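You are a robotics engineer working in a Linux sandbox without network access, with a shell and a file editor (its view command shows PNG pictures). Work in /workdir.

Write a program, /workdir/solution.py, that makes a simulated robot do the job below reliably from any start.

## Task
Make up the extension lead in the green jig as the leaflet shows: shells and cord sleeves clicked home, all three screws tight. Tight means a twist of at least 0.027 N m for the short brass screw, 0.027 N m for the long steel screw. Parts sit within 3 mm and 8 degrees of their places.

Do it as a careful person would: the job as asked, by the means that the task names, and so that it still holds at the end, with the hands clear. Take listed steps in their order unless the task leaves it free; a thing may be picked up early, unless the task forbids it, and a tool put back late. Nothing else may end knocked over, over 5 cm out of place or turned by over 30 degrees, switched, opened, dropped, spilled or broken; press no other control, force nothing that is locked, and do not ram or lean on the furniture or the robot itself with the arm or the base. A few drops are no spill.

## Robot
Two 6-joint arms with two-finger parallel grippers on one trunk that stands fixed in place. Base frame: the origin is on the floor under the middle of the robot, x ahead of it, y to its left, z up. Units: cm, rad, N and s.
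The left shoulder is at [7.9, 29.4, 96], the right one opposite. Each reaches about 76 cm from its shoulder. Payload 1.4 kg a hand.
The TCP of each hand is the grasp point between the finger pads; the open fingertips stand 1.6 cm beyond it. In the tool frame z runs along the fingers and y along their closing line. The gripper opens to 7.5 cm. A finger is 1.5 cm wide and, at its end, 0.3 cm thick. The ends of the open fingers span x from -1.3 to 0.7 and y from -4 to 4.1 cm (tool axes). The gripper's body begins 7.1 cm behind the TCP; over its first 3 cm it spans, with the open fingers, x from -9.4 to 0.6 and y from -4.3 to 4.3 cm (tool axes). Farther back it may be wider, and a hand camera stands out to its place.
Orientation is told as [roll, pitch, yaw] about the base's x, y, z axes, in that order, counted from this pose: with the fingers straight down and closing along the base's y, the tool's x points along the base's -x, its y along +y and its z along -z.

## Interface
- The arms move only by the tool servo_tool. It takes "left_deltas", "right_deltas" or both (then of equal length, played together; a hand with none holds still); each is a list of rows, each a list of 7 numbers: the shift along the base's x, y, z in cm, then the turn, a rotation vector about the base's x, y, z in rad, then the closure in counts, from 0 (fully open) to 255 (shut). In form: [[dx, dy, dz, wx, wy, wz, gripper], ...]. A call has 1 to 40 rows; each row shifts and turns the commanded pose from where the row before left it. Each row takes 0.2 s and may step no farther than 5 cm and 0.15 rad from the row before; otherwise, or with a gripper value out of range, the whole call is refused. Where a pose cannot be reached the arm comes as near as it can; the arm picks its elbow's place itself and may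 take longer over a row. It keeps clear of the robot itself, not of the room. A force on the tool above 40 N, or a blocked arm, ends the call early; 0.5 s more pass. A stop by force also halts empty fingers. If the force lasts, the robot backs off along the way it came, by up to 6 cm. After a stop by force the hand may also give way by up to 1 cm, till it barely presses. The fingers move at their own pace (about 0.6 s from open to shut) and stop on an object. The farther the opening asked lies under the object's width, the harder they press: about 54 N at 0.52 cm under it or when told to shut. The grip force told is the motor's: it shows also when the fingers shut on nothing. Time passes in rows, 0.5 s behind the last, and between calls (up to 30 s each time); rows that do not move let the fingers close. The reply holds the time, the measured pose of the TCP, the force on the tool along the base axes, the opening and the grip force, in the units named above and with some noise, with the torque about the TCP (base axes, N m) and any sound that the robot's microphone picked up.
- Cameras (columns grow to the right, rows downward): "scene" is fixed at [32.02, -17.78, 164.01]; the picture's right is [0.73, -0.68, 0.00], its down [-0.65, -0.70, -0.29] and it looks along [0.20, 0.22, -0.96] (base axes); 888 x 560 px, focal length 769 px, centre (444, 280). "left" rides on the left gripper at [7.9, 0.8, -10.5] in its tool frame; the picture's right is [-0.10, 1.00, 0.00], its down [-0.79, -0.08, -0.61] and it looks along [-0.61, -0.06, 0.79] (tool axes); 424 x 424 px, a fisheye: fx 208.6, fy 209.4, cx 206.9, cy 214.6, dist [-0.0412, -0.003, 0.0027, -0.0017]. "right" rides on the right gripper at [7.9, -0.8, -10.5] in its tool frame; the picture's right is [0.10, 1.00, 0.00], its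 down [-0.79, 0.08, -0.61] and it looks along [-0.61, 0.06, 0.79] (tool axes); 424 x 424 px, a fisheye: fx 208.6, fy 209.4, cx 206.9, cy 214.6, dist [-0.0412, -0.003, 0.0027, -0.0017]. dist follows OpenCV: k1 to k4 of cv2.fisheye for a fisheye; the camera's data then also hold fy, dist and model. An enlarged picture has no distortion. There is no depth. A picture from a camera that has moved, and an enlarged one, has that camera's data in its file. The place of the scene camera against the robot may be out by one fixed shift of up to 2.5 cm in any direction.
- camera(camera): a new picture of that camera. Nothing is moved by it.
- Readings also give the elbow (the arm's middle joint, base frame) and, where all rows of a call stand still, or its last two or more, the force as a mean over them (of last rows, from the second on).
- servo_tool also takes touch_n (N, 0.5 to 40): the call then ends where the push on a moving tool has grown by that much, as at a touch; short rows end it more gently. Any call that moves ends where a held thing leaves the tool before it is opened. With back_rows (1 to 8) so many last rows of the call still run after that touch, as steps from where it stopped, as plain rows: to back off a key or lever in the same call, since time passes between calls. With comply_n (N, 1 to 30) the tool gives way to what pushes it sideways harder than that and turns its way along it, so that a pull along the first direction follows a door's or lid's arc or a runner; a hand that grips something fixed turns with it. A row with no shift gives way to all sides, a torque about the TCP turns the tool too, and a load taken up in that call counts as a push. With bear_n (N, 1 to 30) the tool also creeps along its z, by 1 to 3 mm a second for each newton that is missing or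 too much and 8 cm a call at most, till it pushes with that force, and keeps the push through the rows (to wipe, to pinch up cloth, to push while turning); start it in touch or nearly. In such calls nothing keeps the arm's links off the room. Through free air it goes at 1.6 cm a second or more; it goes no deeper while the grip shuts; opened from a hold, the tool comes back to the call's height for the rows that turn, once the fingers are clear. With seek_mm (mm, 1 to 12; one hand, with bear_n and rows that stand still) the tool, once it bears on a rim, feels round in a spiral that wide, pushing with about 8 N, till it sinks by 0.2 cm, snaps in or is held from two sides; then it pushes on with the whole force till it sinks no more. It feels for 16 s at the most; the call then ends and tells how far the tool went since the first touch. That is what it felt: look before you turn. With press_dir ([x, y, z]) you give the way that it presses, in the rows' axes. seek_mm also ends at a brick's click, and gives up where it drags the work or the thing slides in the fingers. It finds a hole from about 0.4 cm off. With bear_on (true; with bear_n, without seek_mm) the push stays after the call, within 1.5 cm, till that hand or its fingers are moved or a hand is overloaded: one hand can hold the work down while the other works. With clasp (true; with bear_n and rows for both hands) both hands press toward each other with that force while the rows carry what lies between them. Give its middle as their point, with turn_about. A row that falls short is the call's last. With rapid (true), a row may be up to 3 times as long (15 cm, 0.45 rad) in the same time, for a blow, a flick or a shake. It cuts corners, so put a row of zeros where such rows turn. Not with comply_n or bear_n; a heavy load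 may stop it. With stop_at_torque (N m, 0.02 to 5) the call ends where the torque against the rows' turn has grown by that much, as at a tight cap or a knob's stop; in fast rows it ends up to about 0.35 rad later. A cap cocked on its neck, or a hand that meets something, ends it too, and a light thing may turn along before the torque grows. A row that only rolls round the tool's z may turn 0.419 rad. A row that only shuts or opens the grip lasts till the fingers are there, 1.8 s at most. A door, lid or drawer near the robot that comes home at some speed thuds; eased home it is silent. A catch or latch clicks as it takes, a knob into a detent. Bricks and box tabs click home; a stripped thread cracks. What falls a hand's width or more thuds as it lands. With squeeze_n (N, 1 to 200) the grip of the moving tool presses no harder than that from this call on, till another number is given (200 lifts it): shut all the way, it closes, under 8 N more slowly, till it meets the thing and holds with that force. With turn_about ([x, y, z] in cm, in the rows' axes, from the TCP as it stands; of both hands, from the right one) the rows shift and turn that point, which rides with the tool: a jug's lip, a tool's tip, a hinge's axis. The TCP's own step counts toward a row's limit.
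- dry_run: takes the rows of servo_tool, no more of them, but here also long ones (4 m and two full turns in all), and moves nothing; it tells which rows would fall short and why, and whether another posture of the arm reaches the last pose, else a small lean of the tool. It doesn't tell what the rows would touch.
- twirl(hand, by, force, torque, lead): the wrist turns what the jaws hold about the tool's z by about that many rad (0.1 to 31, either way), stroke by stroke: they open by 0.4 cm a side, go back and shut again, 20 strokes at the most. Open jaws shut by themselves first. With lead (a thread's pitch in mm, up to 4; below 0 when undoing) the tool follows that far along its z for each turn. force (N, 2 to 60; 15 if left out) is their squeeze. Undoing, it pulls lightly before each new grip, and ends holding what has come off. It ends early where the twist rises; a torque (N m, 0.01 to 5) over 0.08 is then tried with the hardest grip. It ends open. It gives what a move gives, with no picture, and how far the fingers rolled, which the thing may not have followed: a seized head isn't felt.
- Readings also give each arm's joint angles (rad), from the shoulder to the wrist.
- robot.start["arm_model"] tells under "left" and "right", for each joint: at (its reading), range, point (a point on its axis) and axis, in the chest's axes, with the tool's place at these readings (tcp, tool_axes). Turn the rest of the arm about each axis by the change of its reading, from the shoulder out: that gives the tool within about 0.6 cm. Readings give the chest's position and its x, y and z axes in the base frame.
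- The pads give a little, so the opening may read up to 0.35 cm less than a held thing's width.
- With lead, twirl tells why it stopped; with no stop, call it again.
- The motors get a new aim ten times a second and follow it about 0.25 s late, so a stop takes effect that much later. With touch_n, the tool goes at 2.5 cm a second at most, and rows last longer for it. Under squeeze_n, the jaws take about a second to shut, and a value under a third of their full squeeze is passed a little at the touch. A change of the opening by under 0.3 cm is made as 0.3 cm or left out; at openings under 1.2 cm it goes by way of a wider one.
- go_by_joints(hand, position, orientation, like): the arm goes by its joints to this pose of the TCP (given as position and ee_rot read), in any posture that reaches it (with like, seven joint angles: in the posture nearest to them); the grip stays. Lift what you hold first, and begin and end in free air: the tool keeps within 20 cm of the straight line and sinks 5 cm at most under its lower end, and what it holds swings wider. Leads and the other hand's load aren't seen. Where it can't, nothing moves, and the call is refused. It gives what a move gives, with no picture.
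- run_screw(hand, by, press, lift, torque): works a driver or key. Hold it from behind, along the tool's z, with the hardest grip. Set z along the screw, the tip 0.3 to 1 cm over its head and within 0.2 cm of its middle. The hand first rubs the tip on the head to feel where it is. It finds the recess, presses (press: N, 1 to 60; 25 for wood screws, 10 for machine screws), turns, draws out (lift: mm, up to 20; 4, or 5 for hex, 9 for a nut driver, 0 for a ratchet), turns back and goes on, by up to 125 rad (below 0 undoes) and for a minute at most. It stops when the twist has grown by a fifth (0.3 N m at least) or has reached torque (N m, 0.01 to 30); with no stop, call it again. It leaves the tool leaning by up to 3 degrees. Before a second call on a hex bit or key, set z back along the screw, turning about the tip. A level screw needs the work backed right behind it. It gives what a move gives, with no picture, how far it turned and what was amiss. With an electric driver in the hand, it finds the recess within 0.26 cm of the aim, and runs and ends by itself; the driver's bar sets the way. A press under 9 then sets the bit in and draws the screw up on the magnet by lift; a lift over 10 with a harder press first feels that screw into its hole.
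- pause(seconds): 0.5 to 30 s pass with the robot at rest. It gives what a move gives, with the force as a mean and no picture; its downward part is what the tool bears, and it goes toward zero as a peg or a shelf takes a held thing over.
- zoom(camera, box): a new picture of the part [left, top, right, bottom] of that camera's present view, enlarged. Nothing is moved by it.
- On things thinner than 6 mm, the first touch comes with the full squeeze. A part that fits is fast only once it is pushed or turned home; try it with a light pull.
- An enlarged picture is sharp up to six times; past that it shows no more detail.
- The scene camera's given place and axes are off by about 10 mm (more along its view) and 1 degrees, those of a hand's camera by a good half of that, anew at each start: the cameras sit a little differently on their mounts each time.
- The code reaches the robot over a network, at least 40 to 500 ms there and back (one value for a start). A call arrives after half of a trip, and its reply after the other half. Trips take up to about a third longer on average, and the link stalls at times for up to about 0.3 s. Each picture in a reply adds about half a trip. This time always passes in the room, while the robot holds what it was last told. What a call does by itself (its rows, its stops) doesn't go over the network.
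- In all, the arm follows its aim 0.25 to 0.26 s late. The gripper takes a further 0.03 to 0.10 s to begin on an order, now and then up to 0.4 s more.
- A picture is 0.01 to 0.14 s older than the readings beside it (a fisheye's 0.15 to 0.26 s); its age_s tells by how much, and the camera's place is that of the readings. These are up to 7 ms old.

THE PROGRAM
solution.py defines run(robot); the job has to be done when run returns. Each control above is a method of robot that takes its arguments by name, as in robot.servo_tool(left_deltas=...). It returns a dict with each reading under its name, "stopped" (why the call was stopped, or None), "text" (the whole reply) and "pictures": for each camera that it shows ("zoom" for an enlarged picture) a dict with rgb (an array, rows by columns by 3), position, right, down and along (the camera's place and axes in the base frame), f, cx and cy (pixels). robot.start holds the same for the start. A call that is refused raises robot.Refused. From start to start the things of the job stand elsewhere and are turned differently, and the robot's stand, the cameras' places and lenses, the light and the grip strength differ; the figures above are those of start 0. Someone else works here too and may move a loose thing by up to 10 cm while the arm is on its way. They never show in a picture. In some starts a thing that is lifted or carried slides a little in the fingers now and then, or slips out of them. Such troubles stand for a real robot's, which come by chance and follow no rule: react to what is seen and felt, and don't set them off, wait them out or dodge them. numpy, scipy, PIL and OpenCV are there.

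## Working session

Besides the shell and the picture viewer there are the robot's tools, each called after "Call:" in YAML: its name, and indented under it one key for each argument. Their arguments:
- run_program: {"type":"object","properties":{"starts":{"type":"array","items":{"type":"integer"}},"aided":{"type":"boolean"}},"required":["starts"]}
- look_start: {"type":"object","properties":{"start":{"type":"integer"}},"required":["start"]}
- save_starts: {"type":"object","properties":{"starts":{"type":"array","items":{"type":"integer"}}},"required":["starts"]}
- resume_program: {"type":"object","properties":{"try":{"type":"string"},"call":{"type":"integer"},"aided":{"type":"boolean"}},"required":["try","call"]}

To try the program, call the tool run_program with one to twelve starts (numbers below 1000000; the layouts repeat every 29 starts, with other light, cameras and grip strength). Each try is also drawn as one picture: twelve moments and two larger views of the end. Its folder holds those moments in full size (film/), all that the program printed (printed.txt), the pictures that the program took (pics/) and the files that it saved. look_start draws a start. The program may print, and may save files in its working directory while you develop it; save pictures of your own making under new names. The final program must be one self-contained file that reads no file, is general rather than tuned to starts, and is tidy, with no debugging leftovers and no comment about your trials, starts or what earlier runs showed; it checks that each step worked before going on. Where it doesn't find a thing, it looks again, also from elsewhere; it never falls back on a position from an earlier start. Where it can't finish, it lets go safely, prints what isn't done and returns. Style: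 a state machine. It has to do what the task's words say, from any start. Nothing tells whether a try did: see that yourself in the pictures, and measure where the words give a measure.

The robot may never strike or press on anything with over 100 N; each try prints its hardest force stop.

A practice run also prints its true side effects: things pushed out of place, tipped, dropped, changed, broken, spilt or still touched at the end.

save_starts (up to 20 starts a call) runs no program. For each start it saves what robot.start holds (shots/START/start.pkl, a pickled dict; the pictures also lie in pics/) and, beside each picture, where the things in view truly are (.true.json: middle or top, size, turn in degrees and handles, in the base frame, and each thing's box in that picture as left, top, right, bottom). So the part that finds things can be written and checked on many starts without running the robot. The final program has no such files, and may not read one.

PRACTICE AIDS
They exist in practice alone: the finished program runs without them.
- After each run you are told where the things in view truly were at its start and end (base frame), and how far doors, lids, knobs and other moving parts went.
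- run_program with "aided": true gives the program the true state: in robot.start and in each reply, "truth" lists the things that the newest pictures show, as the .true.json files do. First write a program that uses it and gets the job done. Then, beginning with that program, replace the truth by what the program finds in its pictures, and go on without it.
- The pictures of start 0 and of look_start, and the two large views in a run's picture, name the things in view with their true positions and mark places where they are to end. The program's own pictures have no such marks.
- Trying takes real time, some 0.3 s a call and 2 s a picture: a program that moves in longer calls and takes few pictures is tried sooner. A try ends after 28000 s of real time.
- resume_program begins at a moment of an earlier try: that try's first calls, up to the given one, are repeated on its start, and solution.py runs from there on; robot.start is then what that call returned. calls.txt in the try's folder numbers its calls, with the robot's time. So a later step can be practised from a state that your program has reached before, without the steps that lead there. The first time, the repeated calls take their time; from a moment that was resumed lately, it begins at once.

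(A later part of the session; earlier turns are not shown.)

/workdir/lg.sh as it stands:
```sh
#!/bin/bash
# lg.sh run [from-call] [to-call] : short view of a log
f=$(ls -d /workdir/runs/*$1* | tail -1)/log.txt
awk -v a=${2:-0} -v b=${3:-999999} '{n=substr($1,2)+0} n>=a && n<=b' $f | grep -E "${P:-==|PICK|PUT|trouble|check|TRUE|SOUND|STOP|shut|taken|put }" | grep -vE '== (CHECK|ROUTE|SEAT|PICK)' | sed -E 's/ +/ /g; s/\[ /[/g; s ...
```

View /workdir/runs/088_start128/film.png

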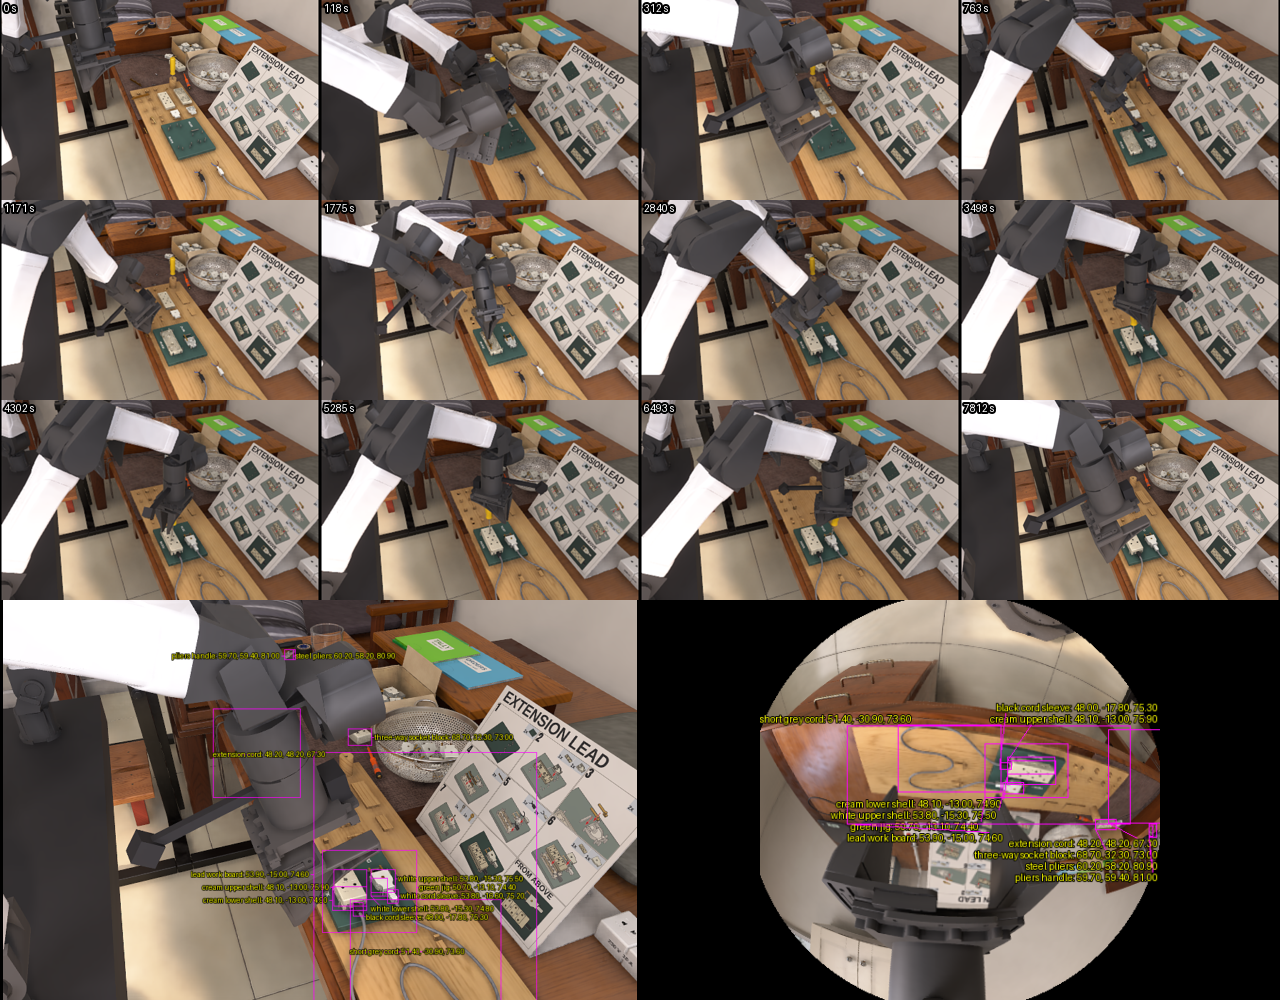

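```bash
cd /workdir; P="." ./lg.sh 088_start128 3660 3800 | cut -c1-170 | head -90; cat src/driving.py
```

```text
[3665] look #374 l 0.50/0.60 u2=15 board:0.56/1369(64) jig:0.50/583(24) screwdriver:0.56/1233(61) f:0.74/187(22) f:0.47/64(4) | s:0.01,0.00,0.00,-0.0,
[3715] put (array([3.331, -0.099, -5.059]), array([0.007, -0.002, 0.001])) [1.397 -1.636 1.361]
[3717] trouble the screwdriver has shifted between the fingers
[3717] == RECOVER real 6037 cpu 929
[3722] look #375 r 0.67 u2=7 screwdriver:0.69/504(39) f:0.89/258(37) | s:0.01,0.02,0.06,0.3,-0.2,0.5 h:-0.03,0.38,0.11,-0.8,-0.1,-0.0 h:-0.06,-0.00,-0
[3724] look #376 r 0.62 u2=3 screwdriver:0.57/462(27) f:0.73/114(15) f:0.81/249(31) | s:0.06,-0.04,-0.01,-0.4,-0.4,-0.7 h:-0.00,-0.04,0.08,-0.0,0.0,-0
[3724] == STOW real 6049 cpu 932
[3724] PUT left tilt=[70. 0.] x=[0.3 0.1] open=4.00 cost=0.46 gT=[-0.71 -0.11 7.77] w=1.90 drop=0.10 [-28.8 6.3 0. 0. -0. -12.5]
[3724] trouble out of the left arm's reach
[3724] == RECOVER real 6049 cpu 932
[3729] look #377 r 0.66 u2=7 screwdriver:0.69/503(39) f:0.88/256(36) | s:-0.03,-0.01,0.03,0.1,0.1,0.6 h:-0.01,0.36,0.13,-0.7,-0.1,0.0 h:-0.07,0.01,-0.
[3731] look #378 r 0.61 u2=3 screwdriver:0.53/466(24) f:0.69/114(13) f:0.81/250(31) | s:0.03,-0.00,-0.02,-0.1,-0.1,-0.6 h:-0.01,0.03,0.04,-0.0,-0.1,-0
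[3731] == STOW real 6061 cpu 934
[3731] PUT left tilt=[70. 0.] x=[0.3 0.1] open=4.00 cost=0.46 gT=[-0.71 -0.11 7.77] w=1.90 drop=0.10 [-28.8 6.3 0. 0. -0. -12.5]
[3731] trouble out of the left arm's reach
[3731] == RECOVER real 6061 cpu 934
[3736] look #379 r 0.65 u2=7 screwdriver:0.68/503(38) f:0.87/256(36) | s:-0.03,0.01,0.02,0.2,0.2,0.8 h:-0.02,0.37,0.13,-0.7,-0.1,0.1 h:-0.08,0.01,-0.0
[3738] look #380 r 0.62 u2=3 screwdriver:0.57/460(26) f:0.68/115(13) f:0.81/248(31) | s:0.02,0.00,-0.01,-0.1,-0.1,-0.9 h:-0.00,0.01,0.07,-0.0,-0.0,-0.
[3738] == STOW real 6072 cpu 937
[3738] PUT left tilt=[70. 0.] x=[0.3 0.1] open=4.00 cost=0.46 gT=[-0.71 -0.11 7.77] w=1.90 drop=0.10 [-28.8 6.3 0. 0. -0. -12.5]
[3738] trouble out of the left arm's reach
[3738] == RECOVER real 6072 cpu 937
[3743] look #381 r 0.64 u2=10 screwdriver:0.67/502(37) f:0.86/258(35) | s:-0.07,0.06,0.21,0.6,0.6,1.4 h:-0.02,0.13,0.05,-0.2,-0.0,0.0 h:-0.09,0.01,-0.
[3745] look #382 r 0.62 u2=4 screwdriver:0.58/448(27) f:0.68/119(14) f:0.83/246(33) | s:-0.04,0.04,-0.03,0.3,0.4,-0.4 h:0.14,0.16,0.10,-0.1,-0.0,-0.1 
[3745] == STOW real 6084 cpu 939
[3745] PUT left tilt=[70. 0.] x=[0.3 0.1] open=4.00 cost=0.46 gT=[-0.71 -0.11 7.77] w=1.90 drop=0.10 [-28.8 6.3 0. 0. -0. -12.5]
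[3746] spotter 1.238
[3751] look #383 l 0.49/0.62 u2=53 board:0.56/1353(65) jig:0.49/560(22) screwdriver:0.57/1210(62) f:0.74/186(22) f:0.56/61(5) | s:0.06,-0.05,-0.16,-0.
[3751] trouble the screwdriver has shifted between the fingers
[3751] == RECOVER real 6094 cpu 941
[3757] look #384 r 0.67 u2=8 screwdriver:0.71/500(40) f:0.89/57(10) f:0.89/257(37) | s:-0.02,-0.02,-0.02,0.0,-0.0,-0.1 h:-0.02,0.44,0.15,-0.9,-0.1,-0.
[3759] look #385 r 0.63 u2=3 screwdriver:0.59/476(29) f:0.70/116(14) f:0.81/254(32) | s:0.05,-0.02,-0.02,-0.3,-0.3,-1.2 h:0.02,0.01,0.06,0.0,-0.0,-0.3
[3759] == STOW real 6107 cpu 943
[3759] PUT left tilt=[70. 0.] x=[0.3 0.1] open=4.00 cost=0.46 gT=[-0.71 -0.11 7.77] w=1.90 drop=0.10 [-28.8 6.3 0. 0. -0. -12.5]
[3759] trouble out of the left arm's reach
[3759] == RECOVER real 6107 cpu 943
[3764] look #386 r 0.65 u2=7 screwdriver:0.68/497(37) f:0.88/254(36) | s:-0.03,-0.01,0.03,0.0,0.2,-0.2 h:-0.00,0.38,0.19,-0.7,-0.1,0.1 h:-0.07,0.01,-0
[3766] look #387 r 0.61 u2=3 screwdriver:0.56/459(26) f:0.68/113(13) f:0.80/248(31) | s:0.03,-0.00,-0.03,-0.2,-0.2,-1.2 h:0.03,0.03,0.07,-0.0,0.0,-0.2
[3766] == STOW real 6119 cpu 946
[3766] PUT left tilt=[70. 0.] x=[0.3 0.1] open=4.00 cost=0.46 gT=[-0.71 -0.11 7.77] w=1.90 drop=0.10 [-28.8 6.3 0. 0. -0. -12.5]
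[3766] trouble out of the left arm's reach
[3766] == RECOVER real 6119 cpu 946
[3771] look #388 r 0.63 u2=7 screwdriver:0.66/497(36) f:0.85/255(34) | s:-0.04,0.00,0.03,0.2,0.2,0.6 h:-0.03,0.46,0.13,-0.7,-0.1,-0.0 h:-0.07,0.02,-0.
[3773] look #389 r 0.62 u2=3 screwdriver:0.57/463(27) f:0.71/114(14) f:0.80/249(31) | s:0.03,0.00,-0.02,-0.1,-0.1,-1.0 h:0.06,0.04,0.08,-0.1,0.0,-0.2 
[3773] == STOW real 6130 cpu 948
[3773] PUT left tilt=[70. 0.] x=[0.3 0.1] open=4.00 cost=0.46 gT=[-0.71 -0.11 7.77] w=1.90 drop=0.10 [-28.8 6.3 0. 0. -0. -12.5]
[3773] trouble out of the left arm's reach
[3773] == RECOVER real 6130 cpu 948
[3778] look #390 r 0.65 u2=8 screwdriver:0.68/500(38) f:0.86/255(35) | s:-0.04,-0.00,0.03,0.1,0.2,0.2 h:0.01,0.39,0.17,-0.7,-0.1,0.1 h:-0.08,0.01,-0.0
[3780] look #391 r 0.62 u2=4 screwdriver:0.60/463(30) f:0.72/115(14) f:0.81/251(32) | s:0.04,-0.00,-0.03,-0.2,-0.2,-1.0 h:0.05,0.07,0.06,-0.1,0.0,-0.3
[3780] == STOW real 6143 cpu 950
[3780] PUT left tilt=[70. 0.] x=[0.3 0.1] open=4.00 cost=0.46 gT=[-0.71 -0.11 7.77] w=1.90 drop=0.10 [-28.8 6.3 0. 0. -0. -12.5]
[3780] trouble out of the left arm's reach
[3780] == RECOVER real 6143 cpu 950
[3785] look #392 r 0.65 u2=8 screwdriver:0.69/499(39) f:0.87/255(35) | s:-0.03,-0.00,0.03,0.1,0.1,0.2 h:-0.02,0.47,0.16,-0.9,-0.1,0.1 h:-0.07,0.02,-0.
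[3787] look #393 r 0.63 u2=4 screwdriver:0.58/464(27) f:0.73/115(15) f:0.82/252(32) | s:0.04,-0.01,-0.03,-0.2,-0.2,-0.9 h:0.05,0.01,0.11,0.0,0.0,-0.2 
[3787] == STOW real 6154 cpu 953
[3787] PUT left tilt=[70. 0.] x=[0.3 0.1] open=4.00 cost=0.46 gT=[-0.71 -0.11 7.77] w=1.90 drop=0.10 [-28.8 6.3 0. 0. -0. -12.5]
[3787] trouble out of the left arm's reach
[3787] == RECOVER real 6154 cpu 953
[3792] look #394 r 0.65 u2=6 screwdriver:0.69/486(38) f:0.86/252(35) | s:-0.04,0.01,0.04,0.2,0.2,0.1 h:-0.00,0.37,0.17,-0.7,-0.1,0.1 h:-0.03,-0.00,-0.
[3794] look #395 r 0.61 u2=3 screwdriver:0.58/459(27) f:0.72/114(14) f:0.80/248(31) | s:0.01,0.01,-0.03,-0.0,0.0,-0.9 h:0.03,0.04,0.07,-0.0,-0.0,-0.3 
[3794] == STOW real 6166 cpu 955
[3794] PUT left tilt=[70. 0.] x=[0.3 0.1] open=4.00 cost=0.46 gT=[-0.71 -0.11 7.77] w=1.90 drop=0.10 [-28.8 6.3 0. 0. -0. -12.5]
[3794] trouble out of the left arm's reach
[3794] == FINISH real 6166 cpu 955
[3794] PUT left tilt=[70. 0.] x=[0.3 0.1] open=4.00 cost=0.46 gT=[-0.71 -0.11 7.77] w=1.90 drop=0.10 [-28.8 6.3 0. 0. -0. -12.5]
[3795] detour left 0.516 3 [-0.032 10.851] [1.5 32.13]
from detect import *

# ---------------------------------------------------------------- the screwdriver

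SWING, PITCH, THREAD_TURNS, MOST_STROKES = 1.95, 0.05, 6, 40
BLADE_PRESS, SLIDE_PRESS, SLIDE_PUSH, FIRM_TWIST, JIG_DRAG = 4.0, 2.5, 3.5, 0.16, 5.0
EASY_ELBOW, EASY_LEAN, FAIR_LEAN, MOST_LEAN, MOST_DRAG = 0.8, 0.025, 0.065, 0.155, 4.5
SETTLING = 0.3  # the six-sided handle turns about this far between the fingers as it takes up the twist
SCREW_PLACES = np.array([(x, BLOCK_Y, 3.7) for x in BLOCK_SCREWS] + [(PLUG_X + PLUG_SCREW, PLUG_Y, 3.0)])
BLADE_GUESSES = np.radians([0, 0, 10, -10, -10, 10, 0, 0, 22, -22, -22, 22, 60, 60, -60, -60, 40, -40, -40, 40, 90, 90])


def slot_angle(shots, head, screens):
    """The direction on the board along which the pictures of a screw's head are most even."""
    x, y = np.mgrid[-0.2:0.2:27j, -0.2:0.2:27j].reshape(2, -1)
    disc = np.c_[x, y, 0 * x][np.hypot(x, y) < 0.2]
    angles, scores = np.radians(np.arange(0, 180, 2)), np.zeros(90)
    for shot in shots:
        points = disc[shot.shows(head + disc, screens)]
        if len(points) > len(disc) / 3:
            grey, plane = shot.sample(shot.project(head + points)[None])[0].mean(1), points + UP
            grey = grey - plane @ np.linalg.lstsq(plane, grey, rcond=None)[0]
            for k, angle in enumerate(angles):
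                lanes = np.round((points @ (-np.sin(angle), np.cos(angle), 0) + 0.21) / 0.03).astype(int)
                scores[k] += (np.bincount(lanes, grey) ** 2 / (np.bincount(lanes) + 2)).sum() / (grey @ grey + 4 * len(grey))
    return angles[np.argmax(sum(np.roll(scores, k) * (3 - abs(k)) for k in range(-2, 3)))]


class Driving(Detecting):
    def driver_hold(self, P, grips):
        """The left hand's Hold on the screwdriver standing at P, by the best of these grips; or None."""
        arm, things = self.arms["left"], [b for b in self.obstacles() if b.solid is not SOLIDS["screwdriver"]]

        def judge(item):
            cost, grip = item
            room = min(gap(arm.solids(T, 4.0), things, 1) for T in (P @ grip.T, backed(P @ grip.T, HOVER)))
            return room > 0.2 and (cost + 1 - room, Hold(arm, grip, P @ grip.T, 0.1, 4.0, cost))

        costs = [grip.cost + strain(arm, P @ grip.T, raised(P @ grip.T, 6), backed(P @ grip.T, HOVER)) for grip in grips]
        return cheapest([(cost, (cost, grip)) for cost, grip in zip(costs, grips)], judge)[1]

    def fetch_driver(self, driver):
        """Take the screwdriver with the left hand, by the collar of its handle."""
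        hold = self.driver_hold(driver.world, [Grip(S @ FETCHING_GRIP.T, FETCHING_GRIP.width, 2.0 * (k > 8)) for k, S in enumerate(spins(144))])
        if hold is None:
            raise Stuck("the fingers cannot get at the screwdriver")
        self.pick(driver, hold, 25, 6.0)

    def pass_driver(self, giver, turns=(0, 0.2, -0.2)):
        """Pass the screwdriver between the fetching hand and the working hand."""
        give, take = (FETCHING_GRIP, WORKING_GRIP) if giver.side == "left" else (WORKING_GRIP, FETCHING_GRIP)
        for turn in turns:
            grip = Grip(giver.meant_grip.T @ inv(give.T) @ pose(rz(np.pi + turn)) @ take.T, take.width)
            meeting = self.meeting(giver.held, giver, giver.present_grip(), grip, 0.2)
            if meeting is not None:
                return self.hand_over(giver, meeting, 200 if take is WORKING_GRIP else 25)
        raise Stuck("the screwdriver cannot be passed as it is held")

    def stow_driver(self):
        """Stand the screwdriver, which the left hand holds, in its holder, turned as it was if it can be."""
        home, held = HOMES["screwdriver"], self.arms["left"].meant_grip
        hold = self.driver_hold(home, [Grip(S @ held.T, held.width, 3 * np.linalg.norm(twist(S @ pose(rz(SETTLING))))) for S in spins(144)])
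        if hold is None:
            raise Stuck("the screwdriver's holder is out of reach")
        self.put(hold, self.board, hold.T @ inv(held.T), DRIVER_STAND[2] + 0.25, tries=12)

    def toward_shoulder(self, point):
        return unit((apply(self.arms["right"].base, (6, -30, 0)) - point) * (1, 1, 0))

    def drag_jig(self, way):
        """Take the jig by two of its pins and slide it that way over the board."""
        def judge(pair):
            hold = self.hold(pair[0], self.jig, self.jig.world, pair[1], (0, 0.1, 0.2))
            return hold and (pair[1].cost + hold.cost + strain(pair[0], shift(*way) @ hold.T), hold)

        pairs = product(self.arms.values(), GRIPS["jig"])
        hold = cheapest([(grip.cost + reach(arm, self.jig.world, grip), (arm, grip)) for arm, grip in pairs], judge)[1]
        if hold is None:
            raise Stuck("the fingers cannot get at the jig")
        arm, (eyes, _) = hold.arm, self.grasp(self.jig, hold, 200)
        start, led = arm.T, arm.give(JIG_DRAG * unit(way), (0, 0, TIP_Z))
        try:
            arm.lead(led, 5)
            for share in np.linspace(0, 1, int(np.linalg.norm(way)) + 2)[1:]:
                arm.settle(shift(*share * way) @ start, within=(0.25, 0.25, 0.5), angle=0.05, tries=2)
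            arm.lead(-led, 5)
        finally:
            moved = (arm.T - start)[:3, 3] * (1, 1, 0)
            self.jig.T, self.dragged = shift(*moved) @ self.jig.T, self.dragged + moved
            self.jog_jig(0.3)
            arm.grip(hold.opening + 0.6)
        arm.rise(HOVER + 1)
        self.sight(eyes, self.jig, search=True)
        if np.linalg.norm(moved - way) > 1.5:
            raise Stuck("the jig does not slide")

    def drag_needed(self):
        """The shift of the jig that brings the screws' places within easy reach of the working arm; None if they are in reach."""
        points = apply(self.jig.world, SCREW_PLACES)
        ways = np.outer(np.arange(2.0, MOST_DRAG + 0.1 - np.linalg.norm(self.dragged), 0.25), self.toward_shoulder(self.jig.middle))
        if len(ways) == 0 or all(self.lean_for(point) <= FAIR_LEAN for point in points):
            return None
        return next((way for way in ways if all(self.lean_for(point + way) <= EASY_LEAN for point in points)), ways[-1])

    def over_screw(self, point, lean):
        """The working hand's posture with the blade at the point, leaning toward the shoulder."""
        T = pose(rot(lean * np.cross(UP, self.toward_shoulder(point))), point) @ WORKING_GRIP.T
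        return np.r_[self.arms["right"].joints_for(T)[:5], SWING]

    def lean_for(self, point):
        """The least lean at which the working arm is easy over the point; infinite if there is none."""
        return next((lean for lean in np.arange(0, 0.3, 0.01) if self.over_screw(point + UP, lean)[2] > EASY_ELBOW), np.inf)

    def blade_over(self, point, axis):
        """The working hand's pose with the blade at the point and the roll axis in that direction."""
        arm = self.arms["right"]
        return pose(rot(np.cross(arm.T[:3, 2], axis)), point) @ pose(None, -arm.held.world[:3, 3]) @ arm.T

    def hover_blade(self, eyes, screw, axis, roll):
        """Hold the blade over the screw at that roll and see it anew, for it creeps in the grip; tells the slot's angle."""
        arm, head = self.arms["right"], screw.world[:3, 3]
        arm.roll(roll - arm.q[5], stop_at_torque=0.1)
        arm.settle(self.blade_over(head + 0.6 * UP, axis), arm.held.T[:3, 3], within=(0.15, 0.15, 0.2), angle=0.025)
        for spread, search in ((0.008, False), (0.025, True)):
            arm.held.doubt((0.01, 0.005, 0.02, 0.001, spread, 0), arm.T @ shift(-TCP_OFFSET, 0, -7))
            fit = self.sight(eyes, arm.held, 4, [screw.parent], head + 2 * UP, search)
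            if fit.share(arm.held) > 0.5:
                break
        if np.hypot(*arm.held.T[:2, 3] + (TCP_OFFSET, 0)) > 1.0:
            raise Askew("the screwdriver sits askew in the grip")
        return slot_angle([view[0] for view in fit.views], screw.world[:3, 3], [arm.held] + arm.fingers)

    def land_blade(self, point, axis, press):
        """Set the blade on a point and bear on it; tells by how much the joints are led on."""
        arm = self.arms["right"]
        tip = arm.held.T[:3, 3]
        arm.settle(self.blade_over(point + 0.25 * UP, axis), tip, within=(0.06, 0.06, 0.15), angle=0.025, tries=5)
        arm.lower(self.blade_over(point - 0.08 * UP, axis), tip, 0.05, 0.2)
        led = arm.give(-press * UP, tip)
        arm.lead(led, 4, 1)
        return led

    def slide_in(self, point, axis, way):
        """Set the blade beside the slot and slide it across, so that it drops in; tells by how much the joints are led on."""
        arm = self.arms["right"]
        led = self.land_blade(point - 0.14 * way, axis, SLIDE_PRESS)
        push, more = (arm.give(force, arm.held.T[:3, 3]) for force in (SLIDE_PUSH * way, -2 * UP))
        arm.lead(push, 12)
        arm.lead(more - push, 5)
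        return led + more

    def stands_firm(self):
        """Turn on in short steps; tells whether the screw withstands a firm twist of the blade."""
        arm = self.arms["right"]
        felt = 0
        for _ in range(12):
            arm.roll(-0.013, rest=3)
            self.note("twist", arm.q[5], arm.torque[2])
            felt = felt + 1 if arm.torque[2] > FIRM_TWIST else 0
            if felt == 2:
                break
        arm.roll(0.035)
        return felt == 2

    def turn_screw(self, screw, led, angle, pace):
        """Turn the blade that bears on the screw, and lift it off; tells whether the screw stood firm."""
        arm, firm = self.arms["right"], False
        before = arm.q[5]
        stopped = angle > 0 and arm.roll(-min(angle, before + SWING), pace, stop_at_torque=0.1)
        turns = screw.turns + (before - arm.q[5]) / (2 * np.pi)
        screw.T, screw.turns = raised(screw.T, PITCH * (min(screw.turns, THREAD_TURNS) - min(turns, THREAD_TURNS))), turns
        self.note("stroke", turns, arm.q[5], arm.held.world[:3, 3] - screw.world[:3, 3], arm.held.T[:2, 3] + (TCP_OFFSET, 0), arm.width)
        if stopped:
            arm.lead(led, 4, 1)
            firm = self.stands_firm()
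        arm.lead(-led, 3, 0)
        arm.rise(0.8, arm.held.T[:3, 3])
        self.jog_jig(0.05)
        return firm

    def tighten(self, screw):
        """Run the screw down by the blade's friction, stroke by stroke; where it stays, find the slot and twist it tight."""
        arm, point = self.arms["right"], screw.world[:3, 3]
        q = self.over_screw(point + 1.2 * UP, min(self.lean_for(point), MOST_LEAN))
        if slack(q) < 0:
            raise Stuck("the %s is out of reach" % screw.kind)
        self.go(arm, arm.pose_at(q))
        sweep = [arm.pose_at(np.r_[q[:5], roll]) for roll in np.linspace(-SWING, SWING, 9)]
        eyes, axis = [self.other(arm)] * self.post_spotter(arm, point, sweep[-1], sweep=sweep) + [arm], sweep[-1][:3, 2]
        self.sight(eyes[::-1], arm.held, 8, [screw.parent], point + 4 * UP, search=True)
        last, tries, roll = None, 0, SWING
        for _ in range(MOST_STROKES):
            slot = self.hover_blade(eyes, screw, axis, roll)
            stays, last = last is not None and abs(wrap(slot - last, np.pi)) < 0.35, slot
            self.note("slot", np.degrees(slot), stays)
            if stays and screw.turns > THREAD_TURNS - 1:
                blade = np.arctan2(*arm.held.world[1::-1, 0]) + BLADE_GUESSES[tries % len(BLADE_GUESSES)]
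                roll, tries = 0.2 + wrap(arm.q[5] + slot - blade - 0.2, np.pi), tries + 1
                if abs(roll - arm.q[5]) > 0.5:
                    self.hover_blade(eyes, screw, axis, roll)
                else:
                    arm.roll(roll - arm.q[5])
                led = self.slide_in(screw.world[:3, 3], axis, rz(slot) @ (0, (-1) ** tries, 0))
                firm = self.turn_screw(screw, led, 0.7, 0.04)
            else:
                led, roll = self.land_blade(screw.world[:3, 3], axis, BLADE_PRESS), SWING
                centred = np.linalg.norm((arm.held.world - screw.world)[:2, 3]) < 0.25
                firm = self.turn_screw(screw, led, 2 * SWING * centred, 0.07 if stays or screw.turns > THREAD_TURNS - 1.5 else 0.14)
            if firm and screw.turns > THREAD_TURNS - 1.5:
                return
        raise Stuck("the %s does not come tight" % screw.kind)
```

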